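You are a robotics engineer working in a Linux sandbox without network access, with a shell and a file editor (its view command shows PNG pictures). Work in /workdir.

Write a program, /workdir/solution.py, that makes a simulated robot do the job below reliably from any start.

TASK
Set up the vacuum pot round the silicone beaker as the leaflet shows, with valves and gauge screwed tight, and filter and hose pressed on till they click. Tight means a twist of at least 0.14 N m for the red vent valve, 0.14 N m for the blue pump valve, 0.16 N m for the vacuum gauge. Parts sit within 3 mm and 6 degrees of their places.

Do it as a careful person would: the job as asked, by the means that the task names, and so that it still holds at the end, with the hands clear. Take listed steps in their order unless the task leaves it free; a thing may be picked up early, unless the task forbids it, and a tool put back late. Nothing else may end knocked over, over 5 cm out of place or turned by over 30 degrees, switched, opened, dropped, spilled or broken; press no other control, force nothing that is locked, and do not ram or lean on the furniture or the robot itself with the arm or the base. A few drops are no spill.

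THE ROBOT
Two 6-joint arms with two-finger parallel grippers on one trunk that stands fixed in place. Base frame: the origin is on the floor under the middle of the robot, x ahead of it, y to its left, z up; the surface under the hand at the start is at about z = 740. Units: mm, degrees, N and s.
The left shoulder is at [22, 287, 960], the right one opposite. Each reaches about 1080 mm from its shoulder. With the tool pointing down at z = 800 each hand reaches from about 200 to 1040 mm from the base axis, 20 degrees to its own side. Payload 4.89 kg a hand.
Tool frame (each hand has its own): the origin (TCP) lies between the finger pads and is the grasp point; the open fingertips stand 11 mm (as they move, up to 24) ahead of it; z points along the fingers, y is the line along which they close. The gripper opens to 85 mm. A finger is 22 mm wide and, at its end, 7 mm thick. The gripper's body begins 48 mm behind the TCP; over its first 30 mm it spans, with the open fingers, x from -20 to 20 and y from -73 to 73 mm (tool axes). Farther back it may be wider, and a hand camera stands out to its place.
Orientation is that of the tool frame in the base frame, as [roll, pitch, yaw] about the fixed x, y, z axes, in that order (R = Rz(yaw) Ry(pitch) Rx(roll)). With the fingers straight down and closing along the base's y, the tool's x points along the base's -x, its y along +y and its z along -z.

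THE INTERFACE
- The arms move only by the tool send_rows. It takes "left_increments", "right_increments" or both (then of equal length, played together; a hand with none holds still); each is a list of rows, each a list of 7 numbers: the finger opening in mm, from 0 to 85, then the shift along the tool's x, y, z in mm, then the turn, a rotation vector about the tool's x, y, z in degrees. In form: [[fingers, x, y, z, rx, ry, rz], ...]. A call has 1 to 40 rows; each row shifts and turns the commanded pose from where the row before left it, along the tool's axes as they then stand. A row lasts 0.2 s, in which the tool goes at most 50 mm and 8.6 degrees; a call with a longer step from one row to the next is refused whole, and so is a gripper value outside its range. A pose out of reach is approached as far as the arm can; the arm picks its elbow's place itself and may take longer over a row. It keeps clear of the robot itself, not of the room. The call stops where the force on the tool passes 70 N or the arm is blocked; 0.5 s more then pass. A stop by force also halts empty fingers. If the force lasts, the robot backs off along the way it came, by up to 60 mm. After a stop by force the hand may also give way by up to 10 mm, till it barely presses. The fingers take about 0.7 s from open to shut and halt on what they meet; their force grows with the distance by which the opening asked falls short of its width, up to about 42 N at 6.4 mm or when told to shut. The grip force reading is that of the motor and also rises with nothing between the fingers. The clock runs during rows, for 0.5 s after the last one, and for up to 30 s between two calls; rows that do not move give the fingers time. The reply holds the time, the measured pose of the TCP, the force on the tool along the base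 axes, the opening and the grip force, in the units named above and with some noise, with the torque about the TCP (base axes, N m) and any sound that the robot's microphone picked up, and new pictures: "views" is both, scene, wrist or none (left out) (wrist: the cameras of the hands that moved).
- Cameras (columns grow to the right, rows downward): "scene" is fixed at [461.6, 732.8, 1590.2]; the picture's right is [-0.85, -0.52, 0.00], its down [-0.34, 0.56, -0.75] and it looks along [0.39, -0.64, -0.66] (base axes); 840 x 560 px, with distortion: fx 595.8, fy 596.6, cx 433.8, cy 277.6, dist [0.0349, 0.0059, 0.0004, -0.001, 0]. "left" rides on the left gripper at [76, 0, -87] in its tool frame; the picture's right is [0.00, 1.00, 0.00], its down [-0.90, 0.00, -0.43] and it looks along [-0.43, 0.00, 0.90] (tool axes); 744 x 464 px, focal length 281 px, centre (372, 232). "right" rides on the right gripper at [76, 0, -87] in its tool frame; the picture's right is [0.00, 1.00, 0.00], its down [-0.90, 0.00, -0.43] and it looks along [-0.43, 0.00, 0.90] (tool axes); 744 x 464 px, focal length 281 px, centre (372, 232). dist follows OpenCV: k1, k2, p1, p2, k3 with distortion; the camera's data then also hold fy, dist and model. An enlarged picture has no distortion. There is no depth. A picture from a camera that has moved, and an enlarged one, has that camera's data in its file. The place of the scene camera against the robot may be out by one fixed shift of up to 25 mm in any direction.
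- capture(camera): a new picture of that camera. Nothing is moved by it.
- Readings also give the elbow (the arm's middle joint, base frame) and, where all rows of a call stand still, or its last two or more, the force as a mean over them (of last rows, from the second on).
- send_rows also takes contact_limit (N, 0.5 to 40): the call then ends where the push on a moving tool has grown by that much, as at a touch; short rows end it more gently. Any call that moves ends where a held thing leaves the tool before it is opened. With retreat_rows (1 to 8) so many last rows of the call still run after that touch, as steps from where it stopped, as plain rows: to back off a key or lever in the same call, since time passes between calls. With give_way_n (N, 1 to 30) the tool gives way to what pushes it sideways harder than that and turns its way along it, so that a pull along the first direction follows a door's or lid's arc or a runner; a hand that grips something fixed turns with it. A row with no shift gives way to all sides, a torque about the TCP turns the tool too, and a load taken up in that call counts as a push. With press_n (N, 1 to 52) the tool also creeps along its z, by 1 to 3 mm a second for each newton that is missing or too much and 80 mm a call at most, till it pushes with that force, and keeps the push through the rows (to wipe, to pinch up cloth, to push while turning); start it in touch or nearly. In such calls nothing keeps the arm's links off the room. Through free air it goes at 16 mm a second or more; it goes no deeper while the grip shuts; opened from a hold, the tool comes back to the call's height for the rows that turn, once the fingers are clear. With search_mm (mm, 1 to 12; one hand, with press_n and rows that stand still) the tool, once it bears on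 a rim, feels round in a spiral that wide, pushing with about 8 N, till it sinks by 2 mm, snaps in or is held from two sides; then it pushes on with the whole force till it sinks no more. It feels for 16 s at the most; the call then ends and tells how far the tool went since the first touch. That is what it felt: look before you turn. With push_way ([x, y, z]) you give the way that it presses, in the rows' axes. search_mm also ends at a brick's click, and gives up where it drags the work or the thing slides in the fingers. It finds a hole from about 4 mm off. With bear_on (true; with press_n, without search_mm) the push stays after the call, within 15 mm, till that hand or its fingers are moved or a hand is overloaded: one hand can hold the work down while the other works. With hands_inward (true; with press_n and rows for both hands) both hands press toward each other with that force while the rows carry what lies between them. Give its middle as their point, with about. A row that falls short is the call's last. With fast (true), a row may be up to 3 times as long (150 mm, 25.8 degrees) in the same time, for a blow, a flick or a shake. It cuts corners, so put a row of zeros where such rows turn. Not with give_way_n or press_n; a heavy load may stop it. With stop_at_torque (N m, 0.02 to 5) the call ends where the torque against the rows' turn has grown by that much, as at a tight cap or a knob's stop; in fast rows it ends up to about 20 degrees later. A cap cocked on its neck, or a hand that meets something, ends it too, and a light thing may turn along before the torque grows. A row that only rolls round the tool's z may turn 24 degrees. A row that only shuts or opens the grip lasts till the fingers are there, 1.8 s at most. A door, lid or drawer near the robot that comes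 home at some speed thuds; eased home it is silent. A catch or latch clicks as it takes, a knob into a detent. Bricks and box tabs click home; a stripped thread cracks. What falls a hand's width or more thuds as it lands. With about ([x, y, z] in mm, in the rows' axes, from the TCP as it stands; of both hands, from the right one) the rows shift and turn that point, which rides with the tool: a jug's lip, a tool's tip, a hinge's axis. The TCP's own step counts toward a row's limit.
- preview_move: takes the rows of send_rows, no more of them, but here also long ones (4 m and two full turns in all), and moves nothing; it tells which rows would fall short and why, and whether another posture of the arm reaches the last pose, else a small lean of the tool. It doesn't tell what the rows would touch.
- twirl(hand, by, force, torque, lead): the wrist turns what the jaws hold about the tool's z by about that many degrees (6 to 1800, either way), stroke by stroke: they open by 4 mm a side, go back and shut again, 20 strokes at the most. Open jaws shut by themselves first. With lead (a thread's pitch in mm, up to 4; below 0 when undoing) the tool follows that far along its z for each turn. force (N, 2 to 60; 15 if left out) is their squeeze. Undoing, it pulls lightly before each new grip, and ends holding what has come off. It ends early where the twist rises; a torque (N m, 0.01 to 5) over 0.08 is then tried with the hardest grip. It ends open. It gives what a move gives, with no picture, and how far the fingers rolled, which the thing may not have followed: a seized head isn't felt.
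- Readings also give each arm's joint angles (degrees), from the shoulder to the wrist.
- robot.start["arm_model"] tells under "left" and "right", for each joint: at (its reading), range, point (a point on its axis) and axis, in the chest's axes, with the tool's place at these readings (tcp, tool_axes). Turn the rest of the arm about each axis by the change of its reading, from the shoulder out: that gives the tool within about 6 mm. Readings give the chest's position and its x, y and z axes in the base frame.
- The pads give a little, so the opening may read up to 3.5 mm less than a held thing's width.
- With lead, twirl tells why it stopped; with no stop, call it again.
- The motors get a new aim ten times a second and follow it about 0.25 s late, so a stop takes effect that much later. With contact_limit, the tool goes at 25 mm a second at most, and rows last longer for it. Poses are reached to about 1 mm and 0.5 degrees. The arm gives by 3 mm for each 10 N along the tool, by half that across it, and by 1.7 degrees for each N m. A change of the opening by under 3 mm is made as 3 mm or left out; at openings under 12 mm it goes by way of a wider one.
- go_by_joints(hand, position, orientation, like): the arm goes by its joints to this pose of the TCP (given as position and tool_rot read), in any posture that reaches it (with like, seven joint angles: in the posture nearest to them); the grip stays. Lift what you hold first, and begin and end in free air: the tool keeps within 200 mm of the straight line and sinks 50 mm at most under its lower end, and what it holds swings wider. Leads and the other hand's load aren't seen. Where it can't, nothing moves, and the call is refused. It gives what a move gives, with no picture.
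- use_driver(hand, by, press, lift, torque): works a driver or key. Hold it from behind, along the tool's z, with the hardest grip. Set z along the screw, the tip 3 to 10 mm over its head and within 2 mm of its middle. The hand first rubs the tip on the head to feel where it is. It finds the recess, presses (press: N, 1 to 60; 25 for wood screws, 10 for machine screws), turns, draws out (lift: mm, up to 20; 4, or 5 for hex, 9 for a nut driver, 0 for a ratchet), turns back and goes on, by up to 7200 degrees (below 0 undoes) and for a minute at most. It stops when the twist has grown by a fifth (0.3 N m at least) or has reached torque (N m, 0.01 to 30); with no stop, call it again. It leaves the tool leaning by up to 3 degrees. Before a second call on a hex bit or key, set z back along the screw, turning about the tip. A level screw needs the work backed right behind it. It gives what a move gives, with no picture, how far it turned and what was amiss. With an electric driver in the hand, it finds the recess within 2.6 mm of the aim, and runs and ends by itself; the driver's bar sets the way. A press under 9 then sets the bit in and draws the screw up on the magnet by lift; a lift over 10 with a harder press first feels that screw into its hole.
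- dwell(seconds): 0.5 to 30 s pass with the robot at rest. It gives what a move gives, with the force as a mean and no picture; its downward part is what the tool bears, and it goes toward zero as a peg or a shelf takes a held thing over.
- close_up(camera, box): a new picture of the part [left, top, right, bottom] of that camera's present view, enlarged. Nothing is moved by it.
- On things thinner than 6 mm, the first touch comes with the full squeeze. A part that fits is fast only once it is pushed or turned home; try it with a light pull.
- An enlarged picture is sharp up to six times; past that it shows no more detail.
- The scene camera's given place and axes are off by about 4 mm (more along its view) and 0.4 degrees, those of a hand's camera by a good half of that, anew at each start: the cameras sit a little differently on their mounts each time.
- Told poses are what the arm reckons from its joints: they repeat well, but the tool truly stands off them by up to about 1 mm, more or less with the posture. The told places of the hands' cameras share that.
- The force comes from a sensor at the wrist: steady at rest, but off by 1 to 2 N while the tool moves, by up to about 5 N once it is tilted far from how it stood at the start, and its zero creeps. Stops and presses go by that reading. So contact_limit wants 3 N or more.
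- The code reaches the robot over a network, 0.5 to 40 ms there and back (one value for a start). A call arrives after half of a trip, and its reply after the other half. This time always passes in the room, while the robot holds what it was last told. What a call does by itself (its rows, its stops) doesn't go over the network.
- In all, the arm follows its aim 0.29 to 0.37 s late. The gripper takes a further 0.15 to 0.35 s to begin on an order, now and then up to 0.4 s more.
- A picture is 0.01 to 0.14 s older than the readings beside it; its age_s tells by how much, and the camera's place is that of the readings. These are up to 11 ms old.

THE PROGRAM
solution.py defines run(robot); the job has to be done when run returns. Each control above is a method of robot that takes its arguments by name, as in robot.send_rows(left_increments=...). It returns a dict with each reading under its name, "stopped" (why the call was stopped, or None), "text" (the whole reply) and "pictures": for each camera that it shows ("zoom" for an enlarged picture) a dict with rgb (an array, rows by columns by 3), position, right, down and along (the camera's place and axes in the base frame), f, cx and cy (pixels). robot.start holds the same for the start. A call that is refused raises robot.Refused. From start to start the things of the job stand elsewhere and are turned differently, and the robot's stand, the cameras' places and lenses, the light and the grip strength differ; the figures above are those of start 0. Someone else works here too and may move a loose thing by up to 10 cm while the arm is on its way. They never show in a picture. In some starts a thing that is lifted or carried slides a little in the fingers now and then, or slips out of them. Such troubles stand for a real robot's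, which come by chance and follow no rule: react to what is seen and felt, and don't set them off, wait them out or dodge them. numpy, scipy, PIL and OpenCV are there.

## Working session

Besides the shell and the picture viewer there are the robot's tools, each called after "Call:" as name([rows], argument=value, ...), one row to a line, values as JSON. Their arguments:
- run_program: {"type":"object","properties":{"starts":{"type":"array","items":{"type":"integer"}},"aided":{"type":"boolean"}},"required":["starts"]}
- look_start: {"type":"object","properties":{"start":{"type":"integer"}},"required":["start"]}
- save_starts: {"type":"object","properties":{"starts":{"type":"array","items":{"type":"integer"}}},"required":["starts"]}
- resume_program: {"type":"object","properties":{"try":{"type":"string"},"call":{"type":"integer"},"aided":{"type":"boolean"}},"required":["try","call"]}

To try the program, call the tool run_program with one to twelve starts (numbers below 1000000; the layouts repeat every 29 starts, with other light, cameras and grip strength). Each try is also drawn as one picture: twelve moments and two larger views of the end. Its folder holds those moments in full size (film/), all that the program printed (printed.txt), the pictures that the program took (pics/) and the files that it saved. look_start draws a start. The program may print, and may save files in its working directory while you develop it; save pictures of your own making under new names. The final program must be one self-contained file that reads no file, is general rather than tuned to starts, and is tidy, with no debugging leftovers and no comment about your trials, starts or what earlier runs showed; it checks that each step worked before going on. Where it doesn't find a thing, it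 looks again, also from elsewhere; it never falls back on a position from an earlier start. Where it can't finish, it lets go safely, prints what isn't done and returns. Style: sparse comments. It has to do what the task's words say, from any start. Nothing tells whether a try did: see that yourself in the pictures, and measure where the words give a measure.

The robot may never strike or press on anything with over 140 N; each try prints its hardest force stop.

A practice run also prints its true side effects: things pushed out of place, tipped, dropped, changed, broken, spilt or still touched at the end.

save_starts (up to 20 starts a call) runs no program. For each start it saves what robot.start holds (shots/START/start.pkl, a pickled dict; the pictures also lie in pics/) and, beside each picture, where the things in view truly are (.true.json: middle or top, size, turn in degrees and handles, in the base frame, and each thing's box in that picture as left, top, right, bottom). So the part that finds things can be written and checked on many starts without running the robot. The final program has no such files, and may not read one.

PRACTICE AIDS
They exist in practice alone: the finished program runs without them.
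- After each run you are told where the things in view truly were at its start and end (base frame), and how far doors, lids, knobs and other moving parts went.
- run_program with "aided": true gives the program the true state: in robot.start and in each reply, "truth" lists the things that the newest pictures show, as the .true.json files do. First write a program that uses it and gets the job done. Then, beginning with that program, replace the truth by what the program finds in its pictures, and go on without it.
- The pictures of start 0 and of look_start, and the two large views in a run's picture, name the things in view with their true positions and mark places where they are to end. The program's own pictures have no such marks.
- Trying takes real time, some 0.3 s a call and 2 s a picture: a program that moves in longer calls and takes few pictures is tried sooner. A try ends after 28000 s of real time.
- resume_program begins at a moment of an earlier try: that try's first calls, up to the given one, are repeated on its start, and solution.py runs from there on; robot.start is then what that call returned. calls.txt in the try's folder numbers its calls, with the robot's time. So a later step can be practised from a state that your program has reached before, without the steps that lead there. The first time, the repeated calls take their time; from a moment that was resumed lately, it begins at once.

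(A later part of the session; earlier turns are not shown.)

View /workdir/v/b.png

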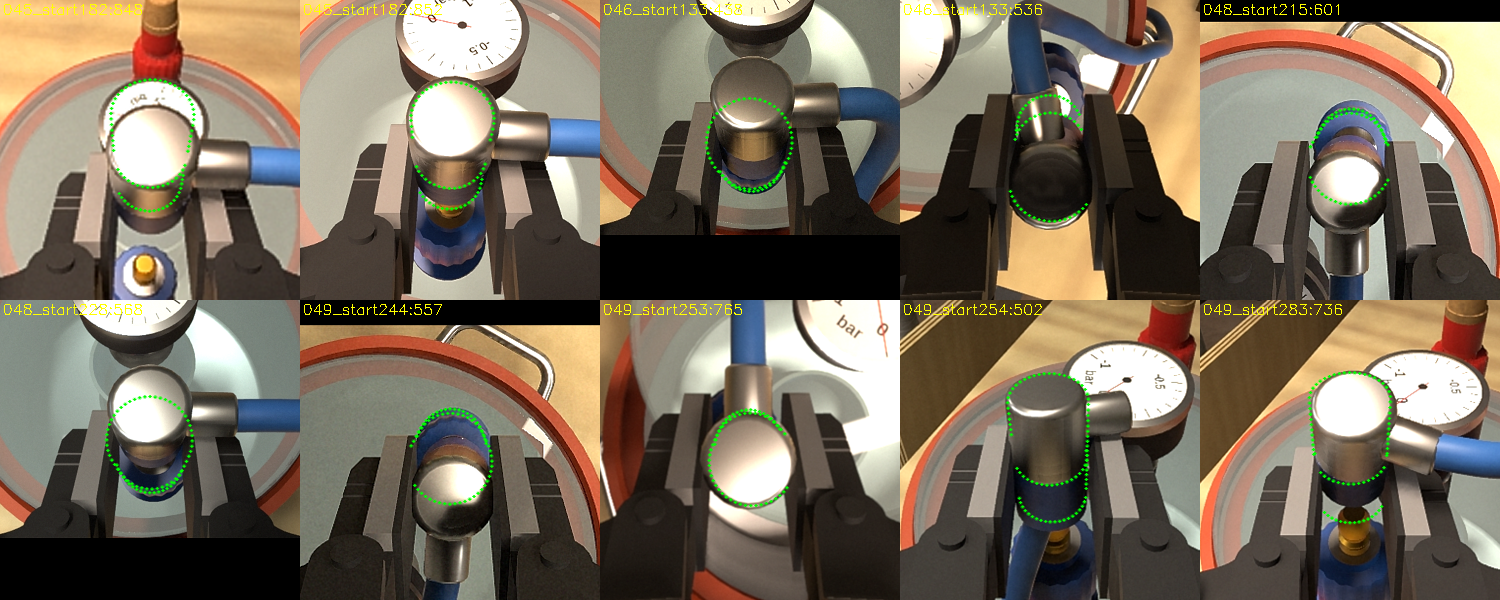

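```bash
cd /workdir; ls; ls src dev; wc -l src/*; cat src/a_geometry.py src/b_shapes.py src/c_arm.py
```

```text
__pycache__
dev
mk.sh
pics
runs
shots
solution.py
src
start0
v
dev:
base0.py
data.py
dbg.py
drop.py
drop1.py
drop2.py
drop3.py
drop4.py
drop5.py
drop_beaker.py
drop_gasket.py
drop_gl.py
drop_lid.py
e1.py
e10.py
e11.py
e12.py
e13.py
e14.py
e15.py
e16.py
e16b.py
e17.py
e18.py
e2.py
e3.py
e4.py
e5.py
e6.py
e7.py
e8.py
e9.py
ed.py
hand.py
kin0.py
lib.py
mont.py
ortho.py
pics.py
resume.py
resume.txt
t_bk.py
t_c.py
t_cal.py
t_cal2.py
t_det.py
t_dims.py
t_drop.py
t_fallen.py
t_fing.py
t_fing2.py
t_fing3.py
t_fit.py
t_flip.py
t_h.py
t_held.py
t_held_pic.py
t_ho0.py
t_ho1.py
t_hose.py
t_lid.py
t_map.py
t_map2.py
t_noway.py
t_off.py
t_or.py
t_plan.py
t_plan2.py
t_pot.py
t_prof.py
t_pv.py
t_rev.py
t_root.py
t_seek.py
t_shade.py
t_side.py
t_side2.py
t_survey.py
t_sw.py
t_tint.py
t_tip.py
t_tumble.py
t_tumble2.py
t_tumble3.py
t_tumble4.py
t_tv.py
t_tv2.py
t_tv3.py
t_tv4.py
t_why.py
t_why2.py
t_x.py
tc.sh
tr.sh
trace.py

src:
a_geometry.py
b_shapes.py
c_arm.py
d_vision.py
e_search.py
f_scene.py
g_plan.py
h_job.py
   170 src/a_geometry.py
   139 src/b_shapes.py
   209 src/c_arm.py
   270 src/d_vision.py
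   251 src/e_search.py
   157 src/f_scene.py
   339 src/g_plan.py
   647 src/h_job.py
  2182 total
"""Sets up the vacuum pot: beaker, gasket, lid, valves, gauge, filter and hose.

Units are mm, degrees, N and N m. Poses are 4 x 4 matrices in the base frame. A part's own
frame has its origin in the middle of its foot and its z along its axis.
"""
from collections import Counter
from contextlib import suppress
from dataclasses import dataclass, replace
from itertools import islice, product

import cv2
import numpy as np
from scipy.spatial import KDTree
from scipy.spatial.distance import cdist
from scipy.spatial.transform import Rotation

X, Y, Z = np.eye(3)
NO_SPHERES = np.zeros((0, 4))


class Trouble(Exception):
    """A step did not work."""
    weight = 2


class Moved(Trouble):
    """A thing has been found away from where it was."""
    weight = 1


class Lost(Trouble):
    """A thing doesn't show anywhere."""
    weight = 9


# ---------------------------------------------------------------- geometry

def unit(v):
    return v / np.linalg.norm(v, axis=-1, keepdims=True)


def length(v):
    return float(np.linalg.norm(v))


def heading(angle):
    a = np.radians(angle)
    return np.stack([np.cos(a), np.sin(a), 0 * a], -1)


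def azimuth(v):
    return np.degrees(np.arctan2(v[..., 1], v[..., 0]))


def wrap(angle):
    return (angle + 180) % 360 - 180


def angle_between(a, b):
    return np.degrees(np.arccos(np.clip(unit(a) @ unit(b), -1, 1)))


def turn(vector):
    return Rotation.from_rotvec(vector, degrees=True).as_matrix()


def turn_vector(R):
    return Rotation.from_matrix(R).as_rotvec(degrees=True)


def pose(R, point):
    T = np.zeros(np.broadcast_shapes(np.shape(R)[:-2], np.shape(point)[:-1]) + (4, 4))
    T[..., :3, :3], T[..., :3, 3], T[..., 3, 3] = R, point, 1
    return T


def upright(point, yaw=0.0):
    return pose(turn(np.multiply.outer(yaw, Z)), point)


def shifted(T, by):
    return pose(T[..., :3, :3], T[..., :3, 3] + by)


def backed(T, distance):
    return shifted(T, -distance * T[..., :3, 2])


def about(point, vector):
    R = turn(vector)
    return pose(R, point - R @ point)


def apply(T, points):
    return points @ T[:3, :3].T + T[:3, 3]


def leaning(towards, lean, camera_high=True):
    """Tool orientation with the wrist leaning towards an azimuth."""
    out, sin, cos = heading(towards), np.sin(np.radians(lean)), np.cos(np.radians(lean))
    z = -out * sin - Z * cos
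    x = (Z * sin - out * cos) * (1 if camera_high else -1)
    return np.c_[x, np.cross(z, x), z]


def between(A, B, step, swing, laps=0):
    """Poses from A to B; the turn about the vertical is made as such, so level things stay level."""
    qz, qw = Rotation.from_matrix(B[:3, :3] @ A[:3, :3].T).as_quat()[2:]
    yaw = wrap(2 * np.degrees(np.arctan2(qz, qw))) + 360 * laps
    rest = turn_vector(A[:3, :3].T @ turn(-yaw * Z) @ B[:3, :3])
    way = B[:3, 3] - A[:3, 3]
    rate = np.hypot(yaw, length(rest)) + abs(rest @ A[2, :3])
    count = int(np.ceil(max(1, length(way) / step, rate / swing)))
    t = np.arange(1, count + 1)[:, None] / count
    return pose(turn(t * yaw * Z) @ A[:3, :3] @ turn(t * rest), A[:3, 3] + t * way)


# ---------------------------------------------------------------- the hand's shape

def fingertip(opening):
    """How far the fingertips stand ahead of the TCP."""
    return np.sqrt(57.15 ** 2 - (opening / 2 - 6) ** 2) - 32.83


def hand_boxes(opening):
    """Low and high corners in the tool frame, for the half of the hand with y > 0."""
    gap, tip = opening / 2, fingertip(opening)
    return np.array([
        [[-11, gap, tip - 38], [11, gap + 7, tip]],
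        [[-11, gap, tip - 45], [11, gap + 14, tip - 7]],
        [[-15, gap, tip - 60], [15, gap + 31, tip - 44]],
        [[-19, 0, -58], [19, min(gap + 42, 78), min(tip - 58, -44)]],
        [[-21, 0, -100], [21, 75, -55]],
        [[-38, 0, -150], [38, 42, -100]],
        [[66, 0, -122], [100, 15, -89]],
        [[38, 0, -134], [75, 8, -108]],
        [[-58, 0, -128], [-32, 15, -88]]])


def corners(boxes):
    return np.stack([boxes[..., choice, [0, 1, 2]] for choice in product((0, 1), repeat=3)], -2)


def box_distance(points, low, high):
    x, y, z = (np.maximum(low[..., i] - points[..., i], points[..., i] - high[..., i]) for i in range(3))
    deepest = np.maximum(np.maximum(x, y), z)
    return np.where(deepest < 0, deepest, np.sqrt(np.maximum(x, 0) ** 2 + np.maximum(y, 0) ** 2 + np.maximum(z, 0) ** 2))


def hand_distance(points, opening):
    """Of points in the tool frame."""
    boxes, folded = np.float32(hand_boxes(opening)), np.float32([points[:, 0], abs(points[:, 1]), points[:, 2]]).T
    return box_distance(folded, boxes[:, :1], boxes[:, 1:]).min(0)


def hands_gap(first, second):
    """The room between two hands, each given as pose and opening; more is asked far from the fingertips."""
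    gaps = []
    for (A, opening_a), (B, opening_b) in ((first, second), (second, first)):
        low, high = hand_boxes(opening_a).transpose(1, 0, 2)
        half = np.vstack([low + (high - low) * share for share in product(np.linspace(0, 1, 5), repeat=3)])
        points = np.vstack([half, half * [1, -1, 1]])
        gaps.append(hand_distance(apply(np.linalg.inv(B) @ A, points), opening_b) - 0.06 * np.linalg.norm(points, axis=1))
    return np.min(gaps)


def segment_distance(points, a, b):
    d, v = (b - a)[:, :, None], np.swapaxes(points, -1, -2) - a[:, :, None]
    t = np.clip((v * d).sum(1) / (d * d).sum(1), 0, 1)
    return np.sqrt(((v - t[:, None] * d) ** 2).sum(1))


# ---------------------------------------------------------------- the parts' shapes

@dataclass
class Solid:
    """A cone's frustum from a to b, perhaps with a bore; paint names its colour, if it has a plain one."""
    a: np.ndarray
    b: np.ndarray
    ra: float
    rb: float
    paint: str = ""
    bore: float = 0.0
    rim: bool = True
    opaque: bool = True
    ball: float = 0.0  # radius of the spheres that stand for a wall with room on both sides

    def circle(self, end, radius, count):
        axis = unit(self.b - self.a)
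        first = unit(np.cross(axis, Y if abs(axis[1]) < 0.9 else X))
        return end + radius * heading(np.arange(count) * 360 / count)[:, :2] @ [first, np.cross(axis, first)]

    def hull_points(self):
        return np.vstack([self.circle(self.a, self.ra, 64), self.circle(self.b, self.rb, 64)])

    def spheres(self):
        outer, span = max(self.ra, self.rb), length(self.b - self.a)
        size = min(outer, max(span / 2, 3), 0.25 * outer + 1.5, 5 if self.bore else 10)
        found = []
        for t in np.linspace(min(size / span, 0.5), max(1 - size / span, 0.5), int(np.ceil(span / (1.5 * size)))):
            radius = self.ra + t * (self.rb - self.ra) - (self.ball or size)
            for r in np.arange(radius, self.bore - 0.01, -2.5 * size) if radius > self.bore else [max(radius, 0)]:
                found.append(self.circle(self.a + t * (self.b - self.a), r, int(4 * r / size) + 1))
        points = np.vstack(found)
        return np.c_[points, np.full(len(points), self.ball or size)]


def post(low, high, radius, paint="", top=None, at=0 * Z, **more):
    return Solid(at + low * Z, at + high * Z, radius, top or radius, paint, **more)


def handle(side):
    bends = np.array([[83, -27, 72], [108, -26, 72], [114, -19, 72], [114, 19, 72], [108, 26, 72], [83, 27, 72]])
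    return [Solid(a, b, 3.3, 3.3) for a, b in zip(bends * [side, 1, 1], bends[1:] * [side, 1, 1])]


def port(paint, at):
    return [post(15, 18.1, 14.9, paint, at=at), post(18.1, 25, 4.3, "brass", at=at)]


def valve(paint):
    return [post(0, 11.2, 9.9, "brass"), post(13.4, 35.2, 13.45, paint), post(35.2, 39.5, 8),
            post(39.5, 51.6, 4.5, "brass"), post(51.6, 54, 4.5, "brass", top=2.6)]


PORTS = {"red": -60 * X, "blue": 60 * X}
COUPLER_BODY = [post(0, 15.7, 9.25, "blue"), post(15.7, 35.3, 9.3)]
BARB = Solid(np.array([9.3, 0, 27.5]), np.array([20, 0, 27.5]), 4.7, 4.7)
SHAPES = {
    "pot": [post(3, 100.5, 85, bore=83, rim=False, ball=2), post(100.5, 102, 88.5, bore=83), post(8, 17.5, 31, bore=25),
            *handle(1), *handle(-1)],
    "beaker": [post(0, 78.5, 23.5, top=27.1, bore=26.6, rim=False), post(78.5, 80, 28.5, bore=26.7),
               post(41.5, 42, 24, "blue", opaque=False)],
    "gasket": [post(0, 18, 96.5, "red", bore=91.3), post(7, 11, 91.3, bore=79.8)],
    "lid": [post(2, 15, 88.4, opaque=False), post(15, 35, 15.7), post(35, 42, 4.3, "brass"),
            *port("red", PORTS["red"]), *port("blue", PORTS["blue"])],
    "red valve": valve("red"),
    "blue valve": valve("blue"),
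    "gauge": [post(0, 11, 9.9, "brass"), post(18.8, 34, 23.2), post(34, 39, 23.5, bore=21.1)],
    "filter": [post(0, 16.3, 9.25, "red"), post(16.3, 20.2, 9.5, "bronze"), post(20.2, 36, 8.65, "bronze", top=7.35)],
    "coupler": [*COUPLER_BODY, BARB, Solid(BARB.b, BARB.b + 6 * X, 3.7, 3.7, "blue")],
}
GASKET_UNDER_LID = [post(0, 18, 96.5, "redder")]
# For each part in the leaflet's order: what it goes on, and where in that part's frame.
SEATS = {
    "beaker": ("pot", 8 * Z),
    "gasket": ("pot", 95 * Z),
    "lid": ("gasket", 11 * Z),
    "red valve": ("lid", PORTS["red"] + 17.6 * Z),
    "blue valve": ("lid", PORTS["blue"] + 17.6 * Z),
    "gauge": ("lid", 35 * Z),
    "filter": ("red valve", 39.7 * Z),
    "coupler": ("blue valve", 39.7 * Z),
}
LYING = ("red valve", "blue valve", "filter", "coupler")
# The angles of its axis from the vertical at which a part can come to rest when it doesn't stand.
TILTS = {"beaker": [86.4], "gauge": [54.7, 90, 178], **dict.fromkeys(LYING, [90])}
SPHERES = {name: np.vstack([solid.spheres() for solid in solids]) for name, solids in SHAPES.items()}
HOSE_END = np.linspace([35, 0, 26, 7], [110, 0, -5, 40], 6)  # spheres round where the hose may hang from the coupler


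def spheres_of(name, T):
    return np.c_[apply(T, SPHERES[name][:, :3]), SPHERES[name][:, 3]]


def height_of(name):
    return max(solid.b[2] for solid in SHAPES[name])


def radius_of(name):
    return max(solid.rb for solid in SHAPES[name])


def middle_of(name, T):
    return apply(T, height_of(name) / 2 * Z)


def points_round(name, T, margin):
    """The corners of a box round the part."""
    centres, radii = np.split(spheres_of(name, T), [3], 1)
    return corners(np.array([(centres - radii).min(0) - margin, (centres + radii).max(0) + margin]))


def distance_between(name, A, B):
    marks = np.array([0 * Z, height_of(name) * Z, {"pot": 30, "lid": 30, "coupler": 8}.get(name, 0) * X])
    return np.linalg.norm(apply(A, marks) - apply(B, marks), axis=1).max()


def foot_height(name, R):
    """How high the part's origin is over the top that it rests on."""
    return -min((solid.hull_points() @ R[2]).min() for solid in SHAPES[name])


def laid(name, R, spot, mark):
    """The part resting in that orientation, with a mark on its axis over the spot."""
    return pose(R, spot - mark * R[:, 2] * [1, 1, 0] + foot_height(name, R) * Z)


def stands(T):
    return T[2, 2] > 0.9999


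def tumbled(name, T):
    return name not in LYING and not stands(T)


def resting(name, T):
    """The frame that a grasp follows: the part's own or, for a small one that lies, a level one."""
    return upright(T[:3, 3], azimuth(T[:3, 2])) if name in LYING and not stands(T) else T


# ---------------------------------------------------------------- arms

UPPER_ARM, FOREARM, WRIST_OFFSET, WRIST_LINK, HAND_LENGTH = 425.0, 392.0, 134.0, 100.0, 242.1
JOINT_LOW = np.array([-160, -80, 12, -55, 22, -171])
JOINT_HIGH = np.array([160, 105, 150, 255, 141, 171])


@dataclass
class Room:
    """What an arm has to keep clear of: the table top and spheres (x, y, z, radius)."""
    table: float
    spheres: np.ndarray


class Arm:
    def __init__(self, robot, name):
        self.robot, self.name = robot, name
        self.side = 1 if name == "left" else -1
        self.base = np.add(robot.start["chest position"], robot.start["arm_model"][name]["point"][0])
        self.reply = robot.start
        self.aim = self.pose
        self.opening = min(85.0, self.width)
        self.load = NO_SPHERES
        self.sounds = ""
        self.parking = pose(leaning(90 * self.side, 25), np.array([600, 520 * self.side, 1200]))

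    def reading(self, what):
        return np.asarray(self.reply[f"{self.name}_{what}"], float)

    @property
    def pose(self):
        return pose(Rotation.from_euler("xyz", self.reading("tool_rot"), degrees=True).as_matrix(),
                    self.reading("position"))

    @property
    def parked(self):
        return length((self.aim - self.parking)[:3] * [100, 100, 100, 1]) < 20

    @property
    def clicked(self):
        return "snap" in self.sounds or "click" in self.sounds

    @property
    def width(self):
        return float(self.reading("gripper_width"))

    def solve(self, T):
        """Joint angles, the points elbow to flange, and whether each pose is within reach."""
        x, z = T[:, :3, 0], T[:, :3, 2]
        wrist = T[:, :3, 3] - HAND_LENGTH * z - self.base
        radius = np.maximum(np.hypot(wrist[:, 0], wrist[:, 1]), WRIST_OFFSET)
        pan = azimuth(wrist) + self.side * np.degrees(np.arcsin(WRIST_OFFSET / radius))
        out, across = heading(pan), heading(pan + 90)
        link = unit(np.cross(z, across) + 1e-9)
        bend = wrist - WRIST_LINK * link
        far, high = (bend * out).sum(1), bend[:, 2]
        cosine = (far ** 2 + high ** 2 - UPPER_ARM ** 2 - FOREARM ** 2) / (2 * UPPER_ARM * FOREARM)
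        q3 = np.arccos(np.clip(cosine, -1, 1))
        q2 = np.arctan2(far, high) - np.arctan2(FOREARM * np.sin(q3), UPPER_ARM + FOREARM * np.cos(q3))
        droop = (np.arctan2((link * out).sum(1), link[:, 2]) + np.pi / 2) % (2 * np.pi) - np.pi / 2
        q5 = np.arccos(-self.side * (z * across).sum(1))
        q6 = self.side * np.arctan2((np.cross(link, x) * z).sum(1), -(link * x).sum(1))
        q = np.c_[-self.side * pan, np.degrees(np.c_[q2, q3, q2 + q3 + np.pi / 2 - droop, q5, q6])]
        elbow = UPPER_ARM * (np.sin(q2)[:, None] * out + np.cos(q2)[:, None] * Z)
        chain = np.stack([elbow, bend + self.side * WRIST_OFFSET * across, bend, wrist, wrist + 55 * z], 1)
        reachable = (radius > 300) & (q > JOINT_LOW).all(1) & (q < JOINT_HIGH).all(1)
        camera = T[:, :3, :3] @ [85, 0, -108] + T[:, :3, 3] - self.base
        reachable &= segment_distance(camera[:, None], chain[:, 0], chain[:, 1])[:, 0] > 85
        return q, chain + self.base, reachable

    def clearance(self, T, room, opening=None, load=NO_SPHERES, tips_to_table=0.0):
        """Least distance of arm, hand and load from the room at each pose; -inf out of reach."""
        _, chain, reachable = self.solve(T)
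        result = np.full(len(T), -np.inf)
        if not reachable.any():
            return result
        T, chain = T[reachable], chain[reachable]
        centres, radii = room.spheres[:, :3], room.spheres[:, 3]
        opening = self.width if opening is None else opening
        points = corners(hand_boxes(opening))
        heights = np.concatenate([points, points * [1, -1, 1]], 1) @ T[:, 2, :3].T + T[:, 2, 3] - room.table
        heights[:2] += tips_to_table * (heights[:2] > -3)
        gap = np.minimum(heights.min((0, 1)), chain[:, 1:, 2].min(1) - 65 - room.table)
        if len(load):
            gap = np.minimum(gap, (T[:, 2, :3] @ load[:, :3].T - load[:, 3]).min(1) + T[:, 2, 3] - room.table)
        for i, (tool, links) in enumerate(zip(T, chain)):
            if gap[i] < 0 or not len(radii):
                continue
            near = cdist(tool[None, :3, 3], centres)[0] - radii < 230
            tall = centres[:, 2] + radii > links[:, 2].min() - 110
            if near.any():
                local = (centres[near] - tool[:3, 3]) @ tool[:3, :3]
                apart = np.vstack([hand_distance(local, opening), cdist(load[:, :3], local) - load[:, 3:]])
                gap[i] = min(gap[i], (apart.min(0) - radii[near]).min())
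            if tall.any():
                gap[i] = min(gap[i], (segment_distance(centres[tall], links[:-1], links[1:]) - radii[tall] - 62).min())
        result[reachable] = gap
        return result

    def strain(self, T):
        """Grows as joints near their limits; inf out of reach."""
        q, _, reachable = self.solve(T)
        margin = np.minimum(q - JOINT_LOW, JOINT_HIGH - q)
        return np.where(reachable, ((1 - margin / 20).clip(0) ** 2).sum(1), np.inf)

    def follows(self, path):
        q, _, reachable = self.solve(path)
        return reachable[1:].all() and abs(np.diff(q, axis=0)).max(initial=0) < 40

    def send(self, rows, **options):
        rows = [[float(v) for v in row] for row in rows]
        self.reply = self.robot.send_rows(**{f"{self.name}_increments": rows}, **options)
        self.sounds += "".join(line for line in self.reply["text"].splitlines() if "heard" in line)
        return not self.reply["stopped"] and "out of reach" not in self.reply["text"]

    def play(self, path, **options):
        """Runs through the poses; tells whether it got to the last one."""
        for first in range(0, len(path), 40):
            poses, rows = [self.aim], []
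            for T in path[first:first + 40]:
                step = np.linalg.inv(poses[-1]) @ T
                shift, swing = step[:3, 3].round(1), turn_vector(step[:3, :3]).round(2)  # as the robot takes them
                poses.append(poses[-1] @ pose(turn(swing), shift))
                rows.append([self.opening, *shift, *swing])
            if not self.send(rows, **options):
                passed = np.concatenate([poses[:1]] + [between(A, B, 0.2, 0.2) for A, B in zip(poses, poses[1:])])
                misses = np.linalg.norm((passed - self.pose)[:, :3] * [40, 40, 40, 1], axis=(1, 2))
                on_line = misses.min() < 4 and "now the measured one" not in self.reply["text"]
                self.aim = passed[misses.argmin()] if on_line else self.pose
                return False
            self.aim = poses[-1]
        return True

    def line(self, goal, step=20.0, **options):
        return self.play(between(self.aim, goal, step, 8.0), **options)

    def rest(self, rows=2):
        self.send([[self.opening, 0, 0, 0, 0, 0, 0]] * rows)

    def settle(self):
        """Comes to rest in free air, and goes on from where the tool is measured to be."""
        self.rest()
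        self.aim = self.pose

    def grip(self, opening):
        self.opening = opening
        self.rest(1)
        return self.width

    def spheres(self, T):
        chain = np.vstack([self.solve(T[None])[1][0], T[:3, 3]])
        points = np.vstack([np.linspace(a, b, 5) for a, b in zip(chain, chain[1:])])
        return np.c_[points, np.full(len(points), 80)]

    def detours(self, start, goal, table, loaded):
        """Stops on the way from start to goal, the most direct first; a load is kept low."""
        def raised(T, height, inward=0):
            return shifted(T, max(0, table + height - T[2, 3]) * Z + inward * unit((self.base - T[:3, 3]) * [1, 1, 0]))

        way = (goal - start)[:3, 3] * [1, 1, 0]
        if length(way) < 60:
            yield []
        for height, short in product((60, 85, 115), (0, 110, 150, 200, 250)) if loaded else ():
            near = shifted(goal, -min(1, short / max(1, length(way))) * way)
            yield [raised(start, height), shifted(near, (table + height - near[2, 3]) * Z), raised(near, height)]
        for height, inward in product((190, 215, 240, 300, 140), (0, 50, 120)):
            yield [raised(start, height, inward), raised(goal, height, inward)]
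        rng = np.random.default_rng(0)
        for _ in range(200):
            height = rng.uniform(170, 300)
            middle = self.base + rng.uniform(450, 720) * heading(-self.side * rng.uniform(0, 35))
            middle[2] = table + height + 30
            yaw = rng.uniform(-180, 180)
            R = turn(yaw * Z) @ start[:3, :3] if loaded else leaning(yaw, 0)
            up, over = (shifted(raised(T, height, rng.uniform(0, 120)), rng.uniform(-70, 70) * Y) for T in (start, goal))
            yield [up, pose(R, middle), over]

    def route(self, start, goal, detours, room, opening, load, long_turns=True):
        """A clear path by the first of the detours that has one, or None."""
        ends = self.clearance(np.array([start, goal]), room, opening, load)
        if ends[1] == -np.inf:
            return None
        spare = (ends - 1.5).clip(-100)

        def leg(A, B, margin):
            for laps in (0, 1, -1) if long_turns else (0,):
                fine = between(A, B, 15, 5, laps)
                path = fine if len(load) else between(A, B, 45, 8.2, laps)
                if self.follows(np.concatenate([A[None], path])):
                    away = [np.linalg.norm(fine[:, :3, 3] - end[:3, 3], axis=1) for end in (start, goal)]
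                    need = np.minimum(margin, np.minimum(spare[0] + 0.15 * away[0], spare[1] + 0.15 * away[1]))
                    clear = ((self.clearance(fine[::step], room, opening, load) >= need[::step]).all() for step in (-7, 1))
                    return path if all(clear) else None
            return None

        for margin, stops in product((20, 8), detours):
            stops = [T for T, before in zip(stops, [start] + stops) if not np.allclose(T, before) and not np.allclose(T, goal)]
            if stops and not self.solve(np.array(stops))[2].all():
                continue
            legs = []
            for A, B in zip([start] + stops, stops + [goal]):
                legs.append(leg(A, B, margin))
                if legs[-1] is None:
                    break
            else:
                return np.concatenate(legs)
        return None
```

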